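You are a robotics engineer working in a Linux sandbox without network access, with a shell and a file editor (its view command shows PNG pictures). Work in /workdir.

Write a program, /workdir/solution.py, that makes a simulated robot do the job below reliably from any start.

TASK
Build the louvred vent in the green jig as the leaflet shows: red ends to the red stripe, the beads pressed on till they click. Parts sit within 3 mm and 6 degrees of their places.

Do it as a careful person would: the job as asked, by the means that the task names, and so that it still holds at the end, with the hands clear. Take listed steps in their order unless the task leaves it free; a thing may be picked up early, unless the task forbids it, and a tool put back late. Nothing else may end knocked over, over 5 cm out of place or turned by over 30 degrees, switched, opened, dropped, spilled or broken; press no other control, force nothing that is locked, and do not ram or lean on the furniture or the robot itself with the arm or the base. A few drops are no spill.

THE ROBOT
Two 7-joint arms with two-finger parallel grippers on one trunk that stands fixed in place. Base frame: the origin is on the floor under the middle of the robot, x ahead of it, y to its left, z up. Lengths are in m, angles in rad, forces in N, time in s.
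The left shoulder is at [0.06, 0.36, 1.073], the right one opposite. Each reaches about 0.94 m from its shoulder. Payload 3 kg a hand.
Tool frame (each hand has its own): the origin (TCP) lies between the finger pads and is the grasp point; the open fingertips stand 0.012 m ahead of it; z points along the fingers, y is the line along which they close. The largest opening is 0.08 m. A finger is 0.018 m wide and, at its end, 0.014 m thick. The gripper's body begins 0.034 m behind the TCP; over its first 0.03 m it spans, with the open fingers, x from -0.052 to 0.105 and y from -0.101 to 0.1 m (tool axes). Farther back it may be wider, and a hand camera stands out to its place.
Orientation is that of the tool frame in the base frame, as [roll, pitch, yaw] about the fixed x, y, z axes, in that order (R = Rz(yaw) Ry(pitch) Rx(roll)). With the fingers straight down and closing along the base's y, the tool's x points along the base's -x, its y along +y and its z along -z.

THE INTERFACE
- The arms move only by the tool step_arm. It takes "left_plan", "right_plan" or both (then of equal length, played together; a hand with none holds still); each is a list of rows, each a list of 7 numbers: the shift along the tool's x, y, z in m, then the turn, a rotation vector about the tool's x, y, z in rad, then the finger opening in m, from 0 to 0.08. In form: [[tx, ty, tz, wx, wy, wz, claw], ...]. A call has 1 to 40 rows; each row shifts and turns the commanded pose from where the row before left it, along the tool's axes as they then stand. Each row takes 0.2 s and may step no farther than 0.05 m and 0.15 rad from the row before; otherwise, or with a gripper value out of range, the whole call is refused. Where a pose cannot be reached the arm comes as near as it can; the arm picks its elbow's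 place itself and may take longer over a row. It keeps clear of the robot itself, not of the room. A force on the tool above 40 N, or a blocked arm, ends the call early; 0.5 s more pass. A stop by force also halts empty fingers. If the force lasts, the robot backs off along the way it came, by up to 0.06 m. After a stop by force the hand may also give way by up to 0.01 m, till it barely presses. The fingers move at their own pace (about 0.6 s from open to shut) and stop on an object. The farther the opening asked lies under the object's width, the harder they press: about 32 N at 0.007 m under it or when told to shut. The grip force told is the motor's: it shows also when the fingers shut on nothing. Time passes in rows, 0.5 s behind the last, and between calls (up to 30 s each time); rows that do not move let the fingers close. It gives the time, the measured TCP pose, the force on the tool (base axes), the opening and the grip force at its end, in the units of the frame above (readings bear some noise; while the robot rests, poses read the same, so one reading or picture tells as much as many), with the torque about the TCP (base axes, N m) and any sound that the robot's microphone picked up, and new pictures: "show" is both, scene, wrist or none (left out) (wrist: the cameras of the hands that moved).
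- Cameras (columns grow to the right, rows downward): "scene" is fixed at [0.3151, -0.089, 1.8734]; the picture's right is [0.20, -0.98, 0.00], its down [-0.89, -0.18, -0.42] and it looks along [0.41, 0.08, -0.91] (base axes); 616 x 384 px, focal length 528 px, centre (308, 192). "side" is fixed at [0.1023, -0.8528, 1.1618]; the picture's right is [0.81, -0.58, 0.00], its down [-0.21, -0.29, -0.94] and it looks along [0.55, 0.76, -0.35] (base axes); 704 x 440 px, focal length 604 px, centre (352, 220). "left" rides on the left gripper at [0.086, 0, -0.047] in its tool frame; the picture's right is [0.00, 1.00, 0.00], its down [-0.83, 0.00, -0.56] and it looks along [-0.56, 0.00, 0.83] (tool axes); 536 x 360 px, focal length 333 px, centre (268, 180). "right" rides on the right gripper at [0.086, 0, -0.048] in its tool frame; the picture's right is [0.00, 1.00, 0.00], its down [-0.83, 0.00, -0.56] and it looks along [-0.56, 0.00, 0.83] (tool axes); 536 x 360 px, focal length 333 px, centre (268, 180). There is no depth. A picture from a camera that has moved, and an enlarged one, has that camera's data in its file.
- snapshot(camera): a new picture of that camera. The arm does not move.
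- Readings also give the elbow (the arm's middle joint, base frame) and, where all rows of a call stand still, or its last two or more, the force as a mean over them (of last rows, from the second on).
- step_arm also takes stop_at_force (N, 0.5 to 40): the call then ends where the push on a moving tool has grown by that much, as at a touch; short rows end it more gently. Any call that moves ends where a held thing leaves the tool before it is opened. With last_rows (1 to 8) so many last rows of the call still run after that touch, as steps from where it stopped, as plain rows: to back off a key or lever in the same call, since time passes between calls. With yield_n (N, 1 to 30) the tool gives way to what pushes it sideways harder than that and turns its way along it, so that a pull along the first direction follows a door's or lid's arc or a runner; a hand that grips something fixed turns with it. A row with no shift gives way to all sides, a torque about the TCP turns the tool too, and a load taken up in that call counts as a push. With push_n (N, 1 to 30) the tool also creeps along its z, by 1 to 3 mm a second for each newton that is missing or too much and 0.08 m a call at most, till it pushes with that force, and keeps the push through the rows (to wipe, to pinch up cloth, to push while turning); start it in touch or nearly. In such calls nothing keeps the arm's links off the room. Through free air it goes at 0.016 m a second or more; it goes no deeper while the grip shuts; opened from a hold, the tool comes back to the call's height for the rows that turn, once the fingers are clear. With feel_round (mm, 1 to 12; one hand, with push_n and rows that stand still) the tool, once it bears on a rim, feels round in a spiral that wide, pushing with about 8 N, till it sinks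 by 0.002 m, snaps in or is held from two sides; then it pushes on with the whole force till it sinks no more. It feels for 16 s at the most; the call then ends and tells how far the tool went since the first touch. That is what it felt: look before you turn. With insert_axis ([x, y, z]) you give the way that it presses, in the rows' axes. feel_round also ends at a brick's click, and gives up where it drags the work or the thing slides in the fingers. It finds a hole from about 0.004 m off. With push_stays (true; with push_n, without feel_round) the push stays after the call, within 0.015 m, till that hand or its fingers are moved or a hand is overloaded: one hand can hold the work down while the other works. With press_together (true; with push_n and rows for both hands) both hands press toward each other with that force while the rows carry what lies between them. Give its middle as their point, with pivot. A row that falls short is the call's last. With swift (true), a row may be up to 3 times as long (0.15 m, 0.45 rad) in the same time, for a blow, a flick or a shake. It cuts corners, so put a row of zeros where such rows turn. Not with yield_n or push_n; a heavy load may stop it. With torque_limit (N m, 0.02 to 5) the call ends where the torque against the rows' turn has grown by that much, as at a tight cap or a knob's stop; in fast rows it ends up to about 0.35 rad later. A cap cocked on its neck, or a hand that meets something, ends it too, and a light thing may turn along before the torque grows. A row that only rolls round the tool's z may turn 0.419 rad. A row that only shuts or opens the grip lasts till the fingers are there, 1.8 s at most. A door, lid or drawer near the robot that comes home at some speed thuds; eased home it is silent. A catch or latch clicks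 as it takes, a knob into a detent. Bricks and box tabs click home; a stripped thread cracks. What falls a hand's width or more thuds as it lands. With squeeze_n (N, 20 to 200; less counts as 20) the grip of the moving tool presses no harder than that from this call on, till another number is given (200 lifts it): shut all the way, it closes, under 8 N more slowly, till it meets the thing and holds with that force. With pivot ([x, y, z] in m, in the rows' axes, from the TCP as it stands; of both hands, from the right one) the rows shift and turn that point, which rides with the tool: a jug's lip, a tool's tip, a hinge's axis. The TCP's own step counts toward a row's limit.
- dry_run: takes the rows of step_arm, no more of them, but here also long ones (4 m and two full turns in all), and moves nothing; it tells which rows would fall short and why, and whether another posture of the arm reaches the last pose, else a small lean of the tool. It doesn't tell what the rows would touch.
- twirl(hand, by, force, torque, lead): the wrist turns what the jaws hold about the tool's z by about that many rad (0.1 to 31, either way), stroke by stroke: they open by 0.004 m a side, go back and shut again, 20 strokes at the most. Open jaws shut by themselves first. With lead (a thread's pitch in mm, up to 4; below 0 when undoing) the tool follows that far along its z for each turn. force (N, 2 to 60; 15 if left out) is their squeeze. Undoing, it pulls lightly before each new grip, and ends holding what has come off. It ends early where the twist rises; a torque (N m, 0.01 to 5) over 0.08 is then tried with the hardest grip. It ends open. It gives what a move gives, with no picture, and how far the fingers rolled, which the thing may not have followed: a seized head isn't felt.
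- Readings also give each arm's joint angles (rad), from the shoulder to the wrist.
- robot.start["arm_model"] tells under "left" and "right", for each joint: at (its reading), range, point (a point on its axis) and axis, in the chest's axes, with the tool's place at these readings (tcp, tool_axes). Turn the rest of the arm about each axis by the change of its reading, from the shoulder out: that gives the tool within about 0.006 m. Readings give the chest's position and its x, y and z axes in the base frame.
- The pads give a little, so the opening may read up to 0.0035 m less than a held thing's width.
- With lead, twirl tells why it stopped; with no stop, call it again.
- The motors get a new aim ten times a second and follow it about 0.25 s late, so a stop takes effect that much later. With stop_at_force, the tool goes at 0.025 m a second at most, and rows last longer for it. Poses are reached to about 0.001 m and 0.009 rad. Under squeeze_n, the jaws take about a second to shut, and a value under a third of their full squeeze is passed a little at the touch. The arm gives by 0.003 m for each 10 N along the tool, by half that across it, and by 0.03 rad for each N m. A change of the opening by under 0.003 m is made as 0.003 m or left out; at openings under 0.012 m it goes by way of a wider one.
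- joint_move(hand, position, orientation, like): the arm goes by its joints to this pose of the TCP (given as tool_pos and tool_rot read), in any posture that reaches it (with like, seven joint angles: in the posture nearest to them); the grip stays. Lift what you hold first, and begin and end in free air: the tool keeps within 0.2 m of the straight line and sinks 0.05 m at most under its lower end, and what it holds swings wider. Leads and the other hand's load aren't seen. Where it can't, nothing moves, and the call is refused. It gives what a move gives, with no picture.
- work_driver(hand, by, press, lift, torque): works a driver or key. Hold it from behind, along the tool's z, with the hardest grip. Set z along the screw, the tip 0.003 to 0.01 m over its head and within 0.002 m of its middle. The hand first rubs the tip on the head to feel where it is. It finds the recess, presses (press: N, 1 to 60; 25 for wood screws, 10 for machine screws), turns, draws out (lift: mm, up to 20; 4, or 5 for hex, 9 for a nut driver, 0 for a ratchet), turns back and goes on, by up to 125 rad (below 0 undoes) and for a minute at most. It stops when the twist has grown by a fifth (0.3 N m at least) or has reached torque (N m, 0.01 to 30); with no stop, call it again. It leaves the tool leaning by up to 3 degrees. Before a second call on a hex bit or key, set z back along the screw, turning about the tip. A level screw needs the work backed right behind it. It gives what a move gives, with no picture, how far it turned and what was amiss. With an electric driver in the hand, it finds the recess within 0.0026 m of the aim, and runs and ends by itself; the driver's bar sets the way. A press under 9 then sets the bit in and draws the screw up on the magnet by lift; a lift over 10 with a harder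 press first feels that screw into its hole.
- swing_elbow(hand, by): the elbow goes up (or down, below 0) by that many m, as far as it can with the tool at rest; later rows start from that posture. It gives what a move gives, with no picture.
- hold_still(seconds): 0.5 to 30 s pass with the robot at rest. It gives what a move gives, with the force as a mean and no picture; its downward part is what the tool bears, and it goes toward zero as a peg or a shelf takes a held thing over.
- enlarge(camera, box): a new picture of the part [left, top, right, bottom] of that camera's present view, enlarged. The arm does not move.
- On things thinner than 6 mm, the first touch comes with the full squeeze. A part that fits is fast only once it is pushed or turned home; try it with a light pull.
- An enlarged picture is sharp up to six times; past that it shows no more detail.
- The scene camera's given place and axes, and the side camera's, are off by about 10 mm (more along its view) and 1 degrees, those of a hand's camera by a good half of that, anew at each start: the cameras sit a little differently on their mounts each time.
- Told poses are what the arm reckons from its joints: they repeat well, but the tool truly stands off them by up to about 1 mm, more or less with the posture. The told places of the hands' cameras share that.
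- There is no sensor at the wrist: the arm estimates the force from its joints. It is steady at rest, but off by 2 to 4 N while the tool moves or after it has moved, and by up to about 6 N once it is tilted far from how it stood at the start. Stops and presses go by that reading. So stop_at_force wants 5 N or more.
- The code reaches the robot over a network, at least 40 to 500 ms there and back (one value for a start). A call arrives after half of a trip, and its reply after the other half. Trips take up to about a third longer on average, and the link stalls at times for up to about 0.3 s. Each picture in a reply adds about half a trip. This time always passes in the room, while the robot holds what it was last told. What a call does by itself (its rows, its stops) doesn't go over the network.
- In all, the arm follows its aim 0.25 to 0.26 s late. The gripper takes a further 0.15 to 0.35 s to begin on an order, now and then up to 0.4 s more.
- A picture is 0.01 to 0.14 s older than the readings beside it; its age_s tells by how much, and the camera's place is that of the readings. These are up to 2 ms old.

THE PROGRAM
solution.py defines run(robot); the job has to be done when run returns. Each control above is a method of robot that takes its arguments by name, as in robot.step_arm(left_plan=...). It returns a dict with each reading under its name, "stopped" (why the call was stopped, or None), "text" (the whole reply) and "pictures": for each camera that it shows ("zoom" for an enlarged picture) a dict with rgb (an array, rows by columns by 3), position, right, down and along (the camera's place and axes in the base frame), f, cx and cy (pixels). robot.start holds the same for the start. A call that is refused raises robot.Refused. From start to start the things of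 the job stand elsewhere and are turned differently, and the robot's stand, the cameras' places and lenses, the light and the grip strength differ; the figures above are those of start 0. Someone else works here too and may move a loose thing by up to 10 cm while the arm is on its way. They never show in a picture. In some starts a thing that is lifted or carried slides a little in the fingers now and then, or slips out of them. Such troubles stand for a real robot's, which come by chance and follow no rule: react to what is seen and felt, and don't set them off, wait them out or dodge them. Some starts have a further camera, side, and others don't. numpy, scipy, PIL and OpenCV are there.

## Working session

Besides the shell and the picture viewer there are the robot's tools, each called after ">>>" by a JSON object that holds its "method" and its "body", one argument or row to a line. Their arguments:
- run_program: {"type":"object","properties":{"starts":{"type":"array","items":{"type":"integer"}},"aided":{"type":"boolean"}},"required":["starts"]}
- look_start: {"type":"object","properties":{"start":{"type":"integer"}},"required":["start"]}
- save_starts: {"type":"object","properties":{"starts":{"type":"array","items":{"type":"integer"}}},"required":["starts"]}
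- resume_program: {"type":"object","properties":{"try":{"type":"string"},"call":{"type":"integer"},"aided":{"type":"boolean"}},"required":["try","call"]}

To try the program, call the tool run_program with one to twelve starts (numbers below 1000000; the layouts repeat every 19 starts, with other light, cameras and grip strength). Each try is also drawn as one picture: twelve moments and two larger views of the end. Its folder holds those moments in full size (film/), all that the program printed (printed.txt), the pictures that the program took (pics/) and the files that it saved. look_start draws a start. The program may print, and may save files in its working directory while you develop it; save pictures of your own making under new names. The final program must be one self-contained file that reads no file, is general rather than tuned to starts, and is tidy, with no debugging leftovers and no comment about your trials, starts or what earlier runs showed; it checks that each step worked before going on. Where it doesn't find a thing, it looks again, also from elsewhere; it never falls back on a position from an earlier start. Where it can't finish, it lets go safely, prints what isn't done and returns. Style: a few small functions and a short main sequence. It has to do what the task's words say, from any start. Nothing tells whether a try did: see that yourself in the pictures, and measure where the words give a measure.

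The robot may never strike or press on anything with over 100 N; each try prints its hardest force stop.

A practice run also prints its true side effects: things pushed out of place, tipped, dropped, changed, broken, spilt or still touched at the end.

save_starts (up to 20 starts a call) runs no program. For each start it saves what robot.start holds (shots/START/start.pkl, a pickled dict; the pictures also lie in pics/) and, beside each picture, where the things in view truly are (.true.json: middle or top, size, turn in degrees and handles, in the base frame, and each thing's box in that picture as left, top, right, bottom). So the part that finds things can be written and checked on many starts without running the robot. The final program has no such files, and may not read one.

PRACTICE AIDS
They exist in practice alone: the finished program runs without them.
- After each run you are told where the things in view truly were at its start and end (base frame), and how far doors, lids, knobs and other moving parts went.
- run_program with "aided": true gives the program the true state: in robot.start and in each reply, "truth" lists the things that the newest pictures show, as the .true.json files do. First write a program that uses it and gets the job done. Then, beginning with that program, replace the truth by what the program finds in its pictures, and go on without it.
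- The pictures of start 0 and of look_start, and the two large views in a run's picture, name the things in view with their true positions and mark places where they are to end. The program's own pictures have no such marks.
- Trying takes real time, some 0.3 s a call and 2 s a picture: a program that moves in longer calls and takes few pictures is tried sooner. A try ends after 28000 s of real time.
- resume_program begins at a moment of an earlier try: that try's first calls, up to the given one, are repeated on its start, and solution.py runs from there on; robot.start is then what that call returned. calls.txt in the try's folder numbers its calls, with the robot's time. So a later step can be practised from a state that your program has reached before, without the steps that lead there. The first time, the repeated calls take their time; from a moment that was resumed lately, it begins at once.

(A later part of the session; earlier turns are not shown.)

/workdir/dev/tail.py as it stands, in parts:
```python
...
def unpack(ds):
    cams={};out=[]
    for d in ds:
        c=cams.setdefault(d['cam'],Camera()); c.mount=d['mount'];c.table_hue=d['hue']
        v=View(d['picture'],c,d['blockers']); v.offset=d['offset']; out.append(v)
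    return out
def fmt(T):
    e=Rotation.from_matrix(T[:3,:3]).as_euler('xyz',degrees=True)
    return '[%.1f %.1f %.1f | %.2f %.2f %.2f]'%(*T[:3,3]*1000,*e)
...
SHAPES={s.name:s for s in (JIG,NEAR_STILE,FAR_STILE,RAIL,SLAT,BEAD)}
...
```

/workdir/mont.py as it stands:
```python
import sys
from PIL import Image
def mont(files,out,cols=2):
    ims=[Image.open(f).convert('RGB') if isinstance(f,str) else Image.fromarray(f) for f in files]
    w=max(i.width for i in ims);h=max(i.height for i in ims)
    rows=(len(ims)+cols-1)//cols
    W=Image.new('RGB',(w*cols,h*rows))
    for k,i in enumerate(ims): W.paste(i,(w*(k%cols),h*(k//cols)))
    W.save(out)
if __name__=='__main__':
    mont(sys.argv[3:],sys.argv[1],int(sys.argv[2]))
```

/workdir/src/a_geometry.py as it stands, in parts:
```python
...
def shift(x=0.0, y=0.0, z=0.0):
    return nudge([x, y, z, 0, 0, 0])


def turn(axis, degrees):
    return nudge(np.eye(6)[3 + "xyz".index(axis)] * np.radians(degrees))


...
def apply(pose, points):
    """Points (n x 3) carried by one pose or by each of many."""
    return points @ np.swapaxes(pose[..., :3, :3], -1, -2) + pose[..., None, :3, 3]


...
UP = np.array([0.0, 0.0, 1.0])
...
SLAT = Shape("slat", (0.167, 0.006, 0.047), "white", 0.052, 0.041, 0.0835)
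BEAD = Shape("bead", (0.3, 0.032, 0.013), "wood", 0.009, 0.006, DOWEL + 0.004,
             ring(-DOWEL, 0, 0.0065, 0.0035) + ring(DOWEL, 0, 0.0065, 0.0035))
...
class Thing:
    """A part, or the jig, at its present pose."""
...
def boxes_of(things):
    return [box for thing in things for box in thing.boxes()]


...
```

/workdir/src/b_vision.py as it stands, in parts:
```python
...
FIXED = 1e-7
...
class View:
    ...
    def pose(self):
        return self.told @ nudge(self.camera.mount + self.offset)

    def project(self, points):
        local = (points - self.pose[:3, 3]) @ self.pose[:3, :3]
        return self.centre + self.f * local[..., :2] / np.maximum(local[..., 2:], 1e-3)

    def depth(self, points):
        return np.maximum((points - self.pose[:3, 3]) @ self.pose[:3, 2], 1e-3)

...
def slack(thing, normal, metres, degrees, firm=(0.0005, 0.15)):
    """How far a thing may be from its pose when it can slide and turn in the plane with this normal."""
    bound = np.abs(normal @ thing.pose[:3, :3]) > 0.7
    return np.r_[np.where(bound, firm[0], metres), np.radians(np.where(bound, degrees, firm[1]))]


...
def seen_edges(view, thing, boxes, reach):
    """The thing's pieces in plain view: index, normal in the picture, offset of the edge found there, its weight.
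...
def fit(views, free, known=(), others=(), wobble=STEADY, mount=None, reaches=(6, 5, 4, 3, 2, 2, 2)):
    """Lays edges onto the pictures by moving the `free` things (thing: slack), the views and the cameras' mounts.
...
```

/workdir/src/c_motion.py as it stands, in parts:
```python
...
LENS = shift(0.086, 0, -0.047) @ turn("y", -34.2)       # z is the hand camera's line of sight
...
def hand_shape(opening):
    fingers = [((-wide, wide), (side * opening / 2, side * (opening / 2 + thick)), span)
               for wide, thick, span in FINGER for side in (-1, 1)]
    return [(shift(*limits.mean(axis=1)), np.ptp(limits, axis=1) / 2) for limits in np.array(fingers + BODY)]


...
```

>>> {"method": "run_program", "body": {
  "starts": [1]
}}

```text
start 1: the program ran to its end; ended at 404 s after 207 calls; force stops 0; side effects: wj slat4 is still touched; picture: runs/015_start1/film.png
truly, at the start (base frame, m): near stile middle [0.741, -0.212, 0.751], turned 8.0 degrees; far stile middle [0.679, -0.287, 0.751], turned 3.0 degrees; end rail middle [0.82, 0.437, 0.747], turned 143.0 degrees; end rail middle [0.835, 0.218, 0.747], turned 2.0 degrees; louvre slat middle [0.655, 0.405, 0.751], turned -90.0 degrees; louvre slat middle [0.655, 0.369, 0.751], turned -90.0 degrees; louvre slat middle [0.655, 0.333, 0.751], turned -90.0 degrees; louvre slat middle [0.655, 0.297, 0.751], turned -90.0 degrees; louvre slat middle [0.655, 0.261, 0.751], turned -90.0 degrees; louvre slat middle [0.655, 0.225, 0.751], turned -90.0 degrees; face bead middle [0.753, -0.361, 0.728], turned -2.0 degrees; face bead middle [0.699, -0.484, 0.728], turned -178.0 degrees
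truly, at the end (base frame, m): near stile middle [0.622, 0.0, 0.761], turned -90.0 degrees; far stile middle [0.804, 0.0, 0.763], turned -90.0 degrees; end rail middle [0.71, 0.134, 0.757], turned 90.0 degrees; end rail middle [0.71, -0.134, 0.757], turned 90.0 degrees; louvre slat middle [0.711, 0.09, 0.763], turned -89.0 degrees; louvre slat middle [0.717, 0.055, 0.766], turned -6.0 degrees; louvre slat middle [0.705, 0.007, 0.765], turned 0.0 degrees; louvre slat middle [0.71, -0.07, 0.824], turned -90.0 degrees; louvre slat middle [0.655, 0.261, 0.751], turned -90.0 degrees; louvre slat middle [0.655, 0.225, 0.751], turned -90.0 degrees; face bead middle [0.753, -0.361, 0.728], turned -2.0 degrees; face bead middle [0.699, -0.484, 0.728], turned -178.0 degrees
1]   in [0.03 0.31 3.26 | -0.19 -0.56 -0.12] short 0.0 [-0.9 -5.6  7.8]
[127]   inspect 0.95 [-5.24 0.22 -0.57 | -0.48 -0.07 0.13]
[127] == step 5 t=253
[127] pick left slat -12/-10/-/27 skew 0 open 26
[129]   seen 0.88 [-3.59 0.24 1.04 | -0.00 0.02 -0.17]
[135]   measure 0.79 view [0.43 -0.57 1.05 | 0.10 -0.13 -0.09] in hand [2.97 0.46 -0.16 | 0.03 0.72 -0.03]
[136]   lined up [-0.08 -0.28 -0.93 | 0.18 0.28 -0.10]
[137]    ! ['stopped in row 13 (left hand): touch']
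[137]   in [0.03 1.17 17.71 | 0.14 -0.26 0.51] short 0.0 [-0.1 -0.3  3.3]
[144]    ! ['stopped in row 4 (right hand): touch']
[144]   pushed right from 17.7 to 26.5 [ 0.3 -2.3  0.6]
[150]   inspect 0.15 [1.31 3.49 20.18 | 2.01 -2.40 0.26]
[150] == step 6 t=299
[150] pick left slat -12/20/-/18 skew 0 open 18
[153]   seen 0.76 [0.90 0.09 2.53 | -0.00 0.01 -0.02]
[160]   measure 0.76 view [-0.23 0.31 0.05 | 0.11 0.12 -0.00] in hand [-2.68 0.17 -0.68 | -0.33 5.23 -0.30]
[161]   lined up [-0.04 -0.05 -0.56 | -0.25 -0.26 -0.06]
[162]    ! ['stopped in row 7 (left hand): touch']
[162]   in [-0.02 3.50 43.35 | -0.27 -0.35 -0.13] short 26.0 [ 1.1 -0.5  1.1]
[164]   measure 0.76 view [-0.62 -0.10 0.65 | -0.03 0.18 0.02] in hand [-4.98 0.63 0.38 | -0.00 -0.29 -0.17]
[165]   lined up [-0.12 0.38 0.82 | -0.05 -0.48 -0.15]
[166]   in [0.18 1.94 28.05 | 0.04 -0.55 -0.37] short 26.0 [ 1.3 -1.4  5.7]
[173]   pushed right from 28.1 to -3.7 [ 0.4 -2.7  2.1]
[179]   inspect 0.35 [7.15 1.20 -9.95 | -1.30 0.31 4.49]
[179] == step 7 t=362
[179] pick left slat -25/-10/-/27 skew 0 open 26
[183]   seen 0.90 [0.60 0.14 -0.74 | -0.00 0.06 -0.04]
[190]   measure 0.68 view [0.40 0.33 0.49 | 0.17 -0.11 -0.00] in hand [-0.83 0.19 1.39 | 0.44 0.73 -0.29]
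[193]   lined up [0.86 0.42 0.58 | -0.06 -0.03 -0.07]
[194]    ! ['stopped in row 4 (left hand): touch']
[194]   in [1.74 -3.09 46.10 | 0.17 -0.53 0.06] short 32.0 [ 1.8 -2.   4.2]
[197]   measure 0.67 view [0.30 0.24 0.34 | 0.19 -0.10 0.00] in hand [-7.43 -0.60 3.92 | 0.10 7.89 0.04]
[200]   lined up [0.44 -0.03 1.49 | 0.24 0.07 0.33]
[201]    ! ['stopped in row 4 (left hand): touch']
[201]   in [0.89 -4.99 57.48 | 0.30 -0.10 0.11] short 32.0 [-0.8  0.5  3.3]
[204]   measure 0.62 view [0.19 0.14 0.24 | 0.18 -0.02 0.00] in hand [-0.37 0.13 0.27 | 0.13 1.11 -0.04]
[205]   lined up [0.19 0.37 -0.26 | -0.22 0.11 -0.10]
[206]    ! ['stopped in row 6 (left hand): touch']
[206]   in [0.10 -3.66 41.02 | -0.41 0.20 -0.24] short 32.0 [0.7 1.1 0.6]
[207] TROUBLE the slat does not go in
```

```bash
cd /workdir; head -42 runs/015_start1/printed.txt
```

```text
[46] parts 12 [708.9 0.0 730.0 | -0.00 -0.00 -89.91]
[46] == step 0 t=85
[46] pick right far stile 12/30/-/20 skew 0 open 50
[48]   seen 0.77 [0.37 0.16 -0.22 | -0.01 -0.02 0.09]
[54]   measure 0.73 view [-0.20 -0.02 0.13 | 0.00 -0.02 -0.00] in hand [-0.09 -0.27 0.60 | 0.01 -0.61 0.08]
[55]   lined up [-0.65 -0.03 0.44 | 0.02 -0.00 0.31]
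[56]   in [-0.82 -0.79 -0.04 | 0.17 -0.30 0.07] short 0.0 [-0.8 -0.6  4.2]
[62]   inspect 0.91 [-0.45 -0.91 -0.19 | 0.02 0.03 0.07]
[62] == step 1 t=124
[62] pick right near stile 0/0/+/17 skew 0 open 50
[64]   seen 0.89 [2.03 0.63 -1.74 | -0.01 -0.05 0.05]
[70]   measure 0.71 view [0.09 0.14 0.14 | -0.00 0.03 -0.02] in hand [-0.87 0.01 0.35 | 0.01 0.57 0.00]
[71]   lined up [-0.39 -0.10 0.15 | -0.12 0.20 -0.01]
[72]   in [-0.17 0.82 0.07 | 0.10 0.46 -0.08] short 0.0 [ 1.4 -0.5  5.6]
[78]   inspect 0.89 [0.08 0.54 -0.10 | -0.48 0.17 0.04]
[78] == step 2 t=158
[78] pick left end rail -12/0/-/17 skew 0 open 44
[81]   seen 0.91 [0.31 -0.95 0.14 | -0.00 -0.11 0.10]
[87]   measure 0.85 view [0.76 0.27 0.92 | 0.07 0.03 0.01] in hand [-0.93 -0.60 -0.00 | 0.10 0.65 0.03]
[88]   lined up [0.21 -0.05 -0.55 | -0.12 0.01 0.10]
[89]   in [1.24 0.34 -1.71 | 0.11 0.38 -0.03] short 0.0 [-0.1 -0.8  3.1]
[95]   inspect 0.93 [0.94 0.05 -1.37 | 0.16 0.02 -0.11]
[95] == step 3 t=192
[95] pick left end rail 50/0/+/17 skew 0 open 44
[97]   seen 0.91 [-0.10 -1.98 -2.02 | 0.02 0.01 0.11]
[103]   measure 0.80 view [0.81 0.03 0.65 | 0.09 0.11 -0.00] in hand [1.94 0.39 3.58 | 0.04 0.71 0.09]
[104]   lined up [-0.67 0.07 -1.19 | -0.22 -0.03 0.02]
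[105]    ! ['stopped in row 27 (left hand): touch']
[105]   in [-0.96 0.52 0.75 | -0.18 0.54 0.23] short 0.0 [-0.5 -0.8  1.7]
[111]   inspect 0.84 [-8.84 0.82 -1.92 | 0.77 -0.08 0.02]
[111] == step 4 t=222
[111] pick left slat -25/0/-/20 skew 0 open 34
[113]   seen 0.87 [0.82 -0.29 -0.14 | 0.01 0.02 -0.07]
[119]   measure 0.75 view [-0.33 0.13 1.15 | 0.09 -0.13 0.03] in hand [-1.86 0.81 4.17 | 0.18 -0.59 -0.19]
[120]   lined up [-0.03 0.07 0.50 | -0.20 0.04 -0.03]
[121]   in [0.03 0.31 3.26 | -0.19 -0.56 -0.12] short 0.0 [-0.9 -5.6  7.8]
[127]   inspect 0.95 [-5.24 0.22 -0.57 | -0.48 -0.07 0.13]
[127] == step 5 t=253
[127] pick left slat -12/-10/-/27 skew 0 open 26
[129]   seen 0.88 [-3.59 0.24 1.04 | -0.00 0.02 -0.17]
[135]   measure 0.79 view [0.43 -0.57 1.05 | 0.10 -0.13 -0.09] in hand [2.97 0.46 -0.16 | 0.03 0.72 -0.03]
[136]   lined up [-0.08 -0.28 -0.93 | 0.18 0.28 -0.10]
```

View /workdir/runs/015_start1/film.png

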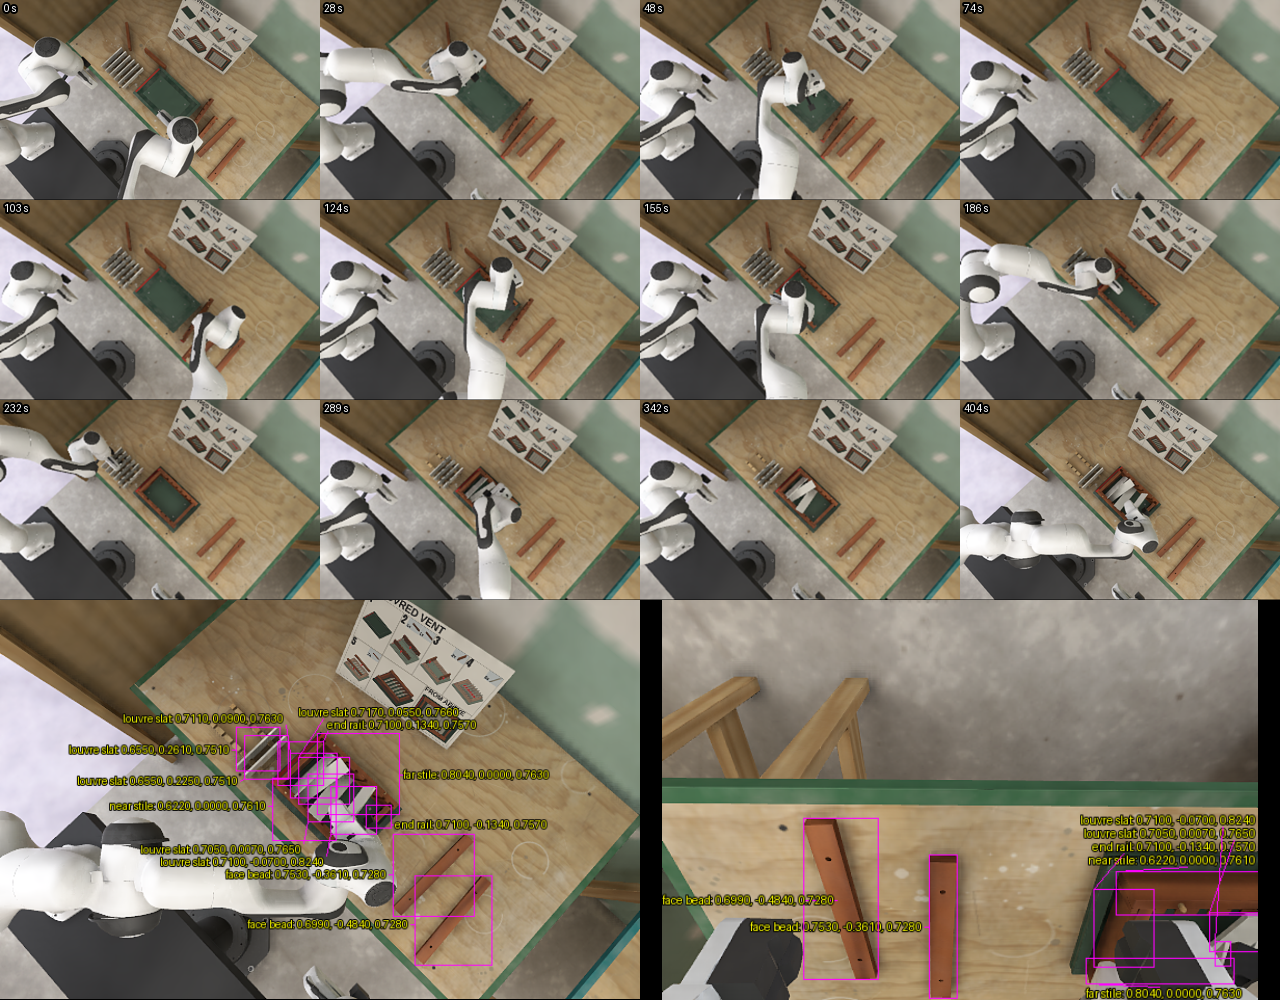

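```bash
cd /workdir; ls runs/015_start1/*.jpg | tr '\n' ' '; python3 mont.py t_a.png 2 runs/015_start1/d014_measure.jpg runs/015_start1/d015_inspect.jpg runs/015_start1/d016_pick.jpg runs/015_start1/d017_measure.jpg runs/015_start1/d018_inspect.jpg runs/015_start1/d020_measure.jpg; python3 -c "
from PIL import Image
i=Image.open('/workdir/t_a.png'); i.resize((i.width*3//4,i.height*3//4)).save('/workdir/t_a.png')"
```

```text
runs/015_start1/d001_pick.jpg runs/015_start1/d002_measure.jpg runs/015_start1/d003_inspect.jpg runs/015_start1/d004_pick.jpg runs/015_start1/d005_measure.jpg runs/015_start1/d006_inspect.jpg runs/015_start1/d007_pick.jpg runs/015_start1/d008_measure.jpg runs/015_start1/d009_inspect.jpg runs/015_start1/d010_pick.jpg runs/015_start1/d011_measure.jpg runs/015_start1/d012_inspect.jpg runs/015_start1/d013_pick.jpg runs/015_start1/d014_measure.jpg runs/015_start1/d015_inspect.jpg runs/015_start1/d016_pick.jpg runs/015_start1/d017_measure.jpg runs/015_start1/d018_inspect.jpg runs/015_start1/d019_pick.jpg runs/015_start1/d020_measure.jpg runs/015_start1/d021_measure.jpg runs/015_start1/d022_inspect.jpg runs/015_start1/d023_pick.jpg runs/015_start1/d024_measure.jpg runs/015_start1/d025_measure.jpg runs/015_start1/d026_measure.jpg 
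```

View /workdir/t_a.png

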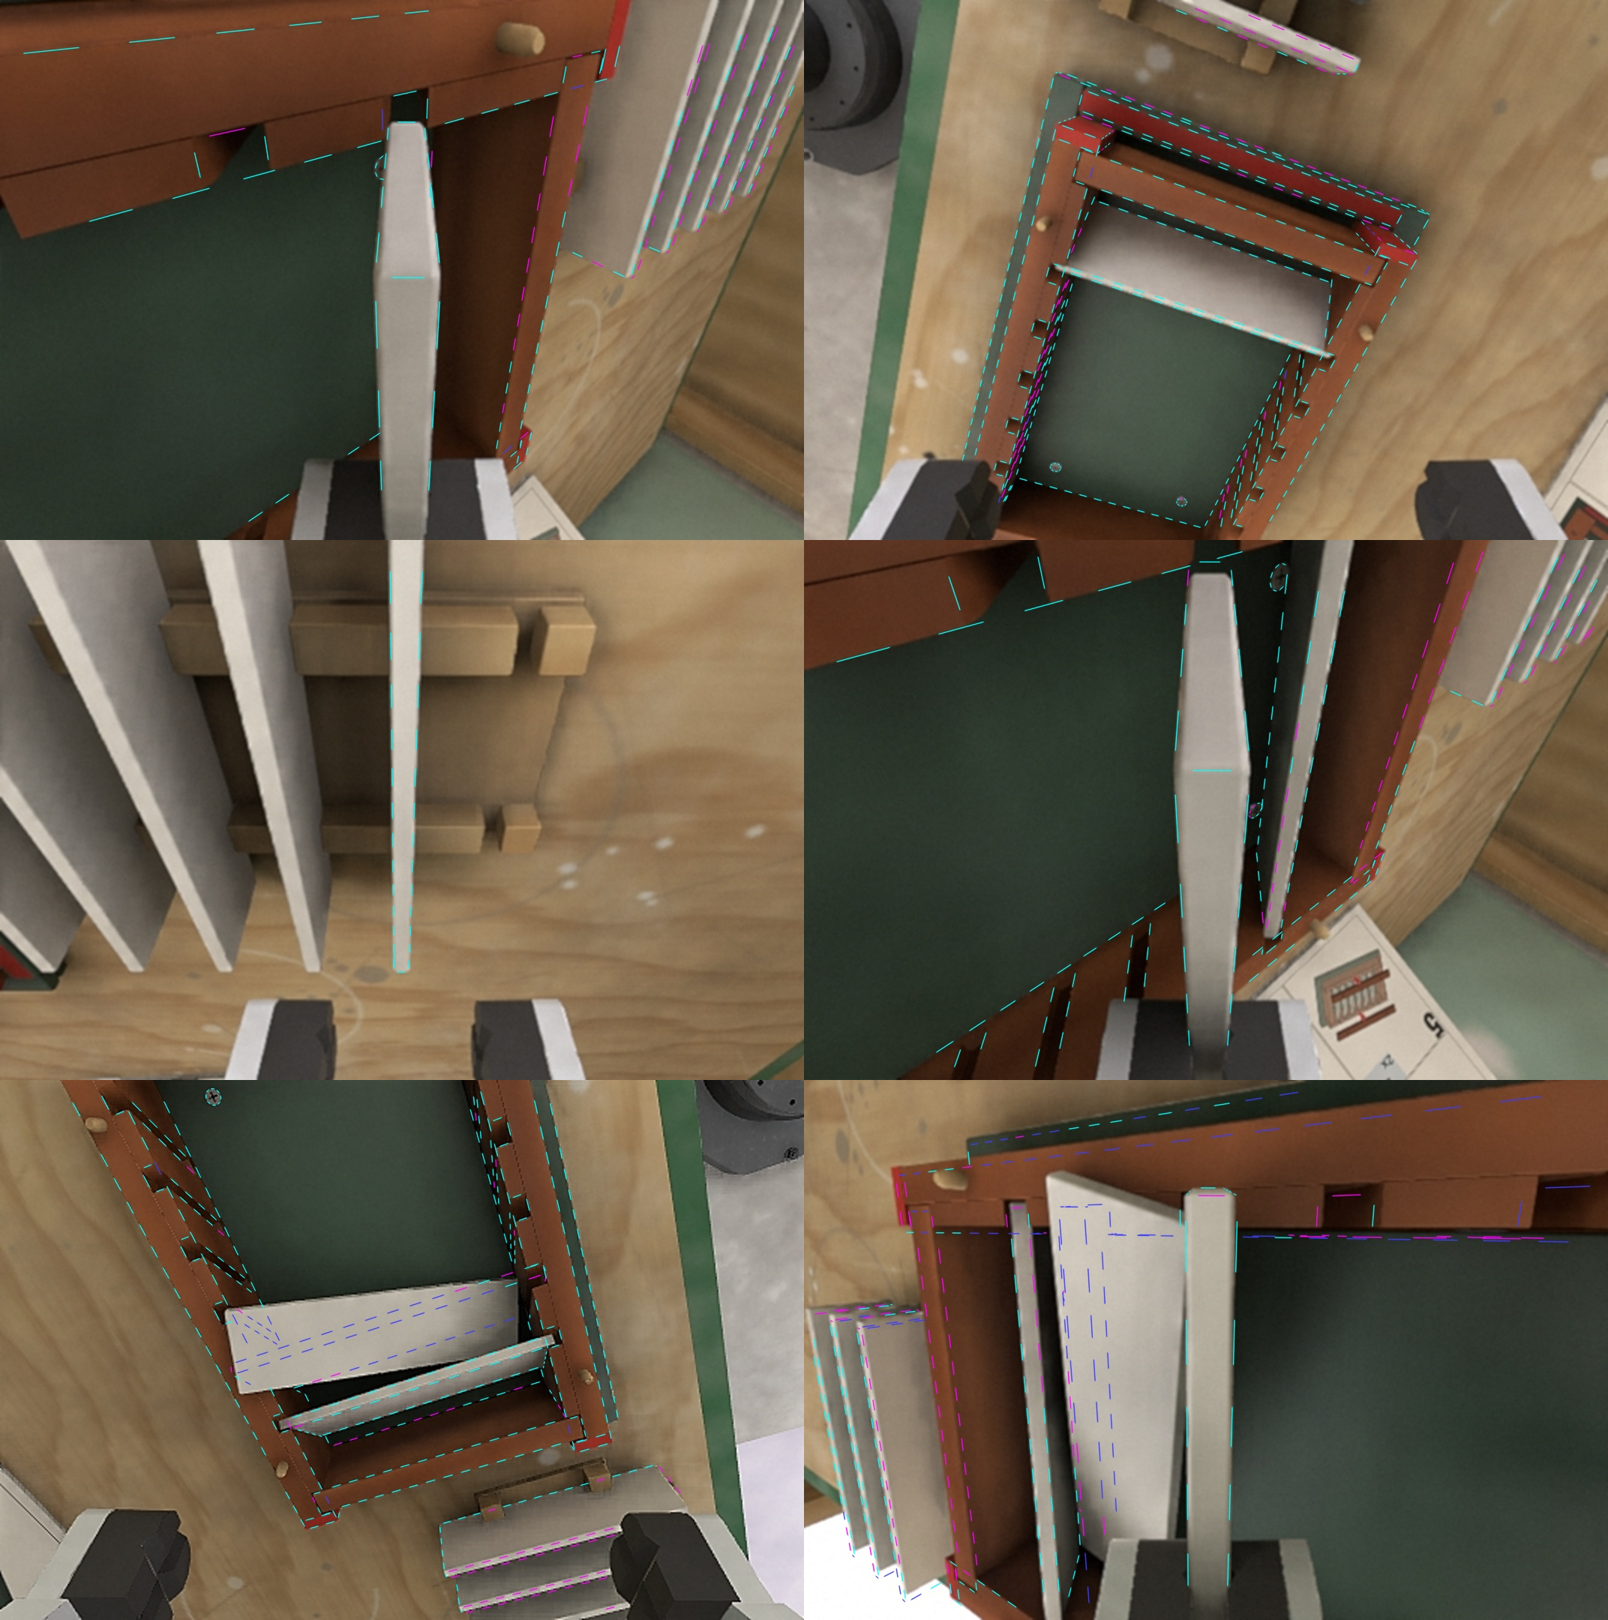

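```bash
cd /workdir; cat >> dev/env.py <<'E'
def load(f):
    D=pickle.load(open(f,'rb')); v=unpack([D['view']])[0]
    th=[]
    for n,p,b in D['things']:
        th.append(Thing(SHAPES[n],p)); th[-1].built_in=b
    return v,th
def tool_of(v): return v.told@inv(LENS@turn('z',90))
def nearest_part(v,th,down=0): return min((t for t in th[1:] if not t.built_in),key=lambda t:norm(t.pose[:3,3]-(tool_of(v)[:3,3]-down*UP)))
E
cat > t.py <<'E'
exec(open('dev/env.py').read())
np.set_printoptions(linewidth=220)
for f,row in (('d014_measure',200),('d014_measure',280),('d017_measure',170),('d017_measure',280),('d016_pick',100),('d016_pick',260)):
    v,th=load('runs/015_start1/'+f+'.pkl'); p=nearest_part(v,th,0.07*('pick' in f))
    g=v.rgb[row-2:row+3,235:305].mean(axis=(0,2)).round().astype(int)
    print(f,row,fmt(inv(tool_of(v))@p.pose)); print(' '.join(map(str,g)))
E
python3 t.py; grep -n "finger_gap" runs/015_start1/calls.txt | head -3; sed -n 112,122p runs/015_start1/calls.txt | cut -c1-250
```

```text
d014_measure 200 [-23.8 -0.5 19.0 | -179.81 0.56 -179.71]
47 46 47 46 46 47 47 47 47 46 45 46 45 48 73 104 119 128 137 142 147 147 148 148 148 147 147 147 146 147 147 146 146 147 148 148 147 147 148 149 149 149 149 149 149 151 151 150 150 150 150 153 158 161 163 167 158 106 46 26 27 28 28 27 26 27 28 26 26 27
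d014_measure 280 [-23.8 -0.5 19.0 | -179.81 0.56 -179.71]
41 40 39 40 39 39 38 38 37 37 36 36 36 35 35 35 40 63 91 108 127 144 152 153 150 149 149 147 147 147 148 147 148 148 148 147 148 148 147 147 149 149 150 149 149 149 149 150 153 160 163 164 151 93 31 19 21 21 21 19 19 18 18 17 17 17 17 17 17 18
d017_measure 170 [-10.5 0.4 32.1 | 179.90 -10.73 -179.96]
42 41 41 41 40 39 40 41 40 39 38 48 79 107 121 131 140 148 153 157 158 158 158 157 157 156 156 155 155 155 154 154 154 155 154 154 153 153 154 153 154 153 153 153 153 153 153 153 153 153 153 153 153 152 156 163 171 174 167 160 131 71 19 11 13 14 13 13 12 12
d017_measure 280 [-10.5 0.4 32.1 | 179.90 -10.73 -179.96]
35 34 34 34 35 36 35 35 36 37 37 39 38 38 39 39 38 45 67 90 108 120 131 136 137 137 137 137 137 137 137 138 137 136 136 136 136 136 137 137 136 137 139 138 139 140 142 146 155 163 166 149 94 51 50 51 52 54 57 61 65 69 71 74 76 77 77 76 76 76
d016_pick 100 [7.6 0.1 96.4 | 179.85 -9.92 -179.70]
30 31 31 31 31 32 32 32 32 32 33 33 34 35 34 35 35 36 35 36 36 36 35 33 61 114 161 195 206 206 205 204 203 202 203 203 203 202 202 200 201 201 193 163 105 56 48 50 50 49 49 52 53 54 53 52 53 53 53 54 55 56 57 57 57 58 57 58 59 60
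d016_pick 260 [7.6 0.1 96.4 | 179.85 -9.92 -179.70]
114 114 113 114 114 115 116 116 116 116 116 116 117 117 115 116 116 117 116 115 114 112 113 113 114 113 128 162 174 180 180 180 179 179 177 177 178 174 156 129 119 122 123 125 126 127 126 127 128 128 128 129 129 131 132 132 131 133 132 132 132 131 130 130 130 130 130 130 131 132
112 228.3 s step_arm
113 228.4 s snapshot
114 229.6 s step_arm
115 232.0 s step_arm
116 233.4 s step_arm
117 235.2 s step_arm
118 238.4 s step_arm
119 238.5 s snapshot
120 239.7 s step_arm
121 243.2 s step_arm
122 245.2 s step_arm
```

```bash
cd /workdir; cat > t.py <<'E'
exec(open('dev/env.py').read())
def tool(v): return v.blockers[0][0]@inv(hand_shape(0.02)[0][0])@shift(y=0)   # y off by opening
def widthfit(v,p,others):
    idx,n,f,w=seen_edges(v,p,boxes_of([p])+v.blockers,4)
    P=p.shape.pieces[idx]; m=(np.ptp(P[...,0],axis=1)>0)&(P[:,0,2]>p.shape.half[2]-1e-4)&(w>0.5)&p.shape.kinds['edges'][idx]
    mid=P.mean(axis=1); pts=apply(p.pose,mid)
    d=((v.project(pts+0.001*p.pose[:3,1])-v.project(pts))*n).sum(axis=1)   # grains per mm
    off=f/d; px=v.f/v.depth(pts)/1000
    a=np.median(off[m&(mid[:,1]>0)]); b=np.median(off[m&(mid[:,1]<0)])
    return a-b,np.median(px[m])
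for r in ('014_start1','015_start1'):
  fs=sorted(glob.glob(f'runs/{r}/d*_pick.pkl'))
  for f in fs:
    v,th=load(f); p=nearest_part(v,th,0.07); z0=p.pose[2,3]
    zt={SLAT:0.7515,BEAD:0.7285}.get(p.shape,0.747)
    p.pose=shift(z=zt-z0)@p.pose
    fit([v],{p:slack(p,UP,0.004,1,(1e-6,0.1))},wobble=FIXED)
    print(f[5:],p.shape.name,'z est %.1f (true %.1f)'%(z0*1000,zt*1000),'extra width %.2f mm at %.1f px/mm'%widthfit(v,p,th),'f %.0f'%v.f)
  D=pickle.load(open(f'runs/{r}/state00.pkl','rb')); print('table',D['table'],[(n,round(p[2,3]*1000,1)) for n,p,b in D['parts']])
E
python3 t.py
```

```text
014_start1/d001_pick.pkl far stile z est 746.0 (true 747.0) extra width -0.30 mm at 2.3 px/mm f 333
014_start1/d004_pick.pkl near stile z est 746.0 (true 747.0) extra width -0.19 mm at 2.2 px/mm f 333
014_start1/d007_pick.pkl end rail z est 745.8 (true 747.0) extra width -0.30 mm at 2.4 px/mm f 333
014_start1/d010_pick.pkl end rail z est 744.7 (true 747.0) extra width -0.32 mm at 2.1 px/mm f 333
014_start1/d013_pick.pkl slat z est 751.1 (true 751.5) extra width 0.38 mm at 2.3 px/mm f 333
014_start1/d016_pick.pkl slat z est 751.1 (true 751.5) extra width 0.31 mm at 2.3 px/mm f 333
table 0.7208383564088973 [('far stile', np.float64(746.1)), ('near stile', np.float64(748.2)), ('bead', np.float64(727.0)), ('bead', np.float64(726.3)), ('end rail', np.float64(745.3)), ('end rail', np.float64(746.2)), ('slat', np.float64(752.0)), ('slat', np.float64(751.2)), ('slat', np.float64(751.8)), ('slat', np.float64(751.7)), ('slat', np.float64(751.8)), ('slat', np.float64(751.9))]
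015_start1/d001_pick.pkl far stile z est 746.0 (true 747.0) extra width -0.31 mm at 2.3 px/mm f 333
015_start1/d004_pick.pkl near stile z est 746.1 (true 747.0) extra width -0.15 mm at 2.2 px/mm f 333
015_start1/d007_pick.pkl end rail z est 745.6 (true 747.0) extra width -0.32 mm at 2.4 px/mm f 333
015_start1/d010_pick.pkl end rail z est 744.5 (true 747.0) extra width -0.39 mm at 2.2 px/mm f 333
015_start1/d013_pick.pkl slat z est 750.8 (true 751.5) extra width 0.50 mm at 2.2 px/mm f 333
015_start1/d016_pick.pkl slat z est 753.0 (true 751.5) extra width 0.44 mm at 2.2 px/mm f 333
015_start1/d019_pick.pkl slat z est 754.6 (true 751.5) extra width 0.61 mm at 2.3 px/mm f 333
015_start1/d023_pick.pkl slat z est 751.1 (true 751.5) extra width 0.34 mm at 2.2 px/mm f 333
table 0.7209691944384297 [('far stile', np.float64(746.2)), ('near stile', np.float64(747.8)), ('bead', np.float64(726.8)), ('bead', np.float64(727.4)), ('end rail', np.float64(745.4)), ('end rail', np.float64(746.5)), ('slat', np.float64(752.0)), ('slat', np.float64(751.0)), ('slat', np.float64(752.0)), ('slat', np.float64(751.8)), ('slat', np.float64(752.0)), ('slat', np.float64(752.1))]
```

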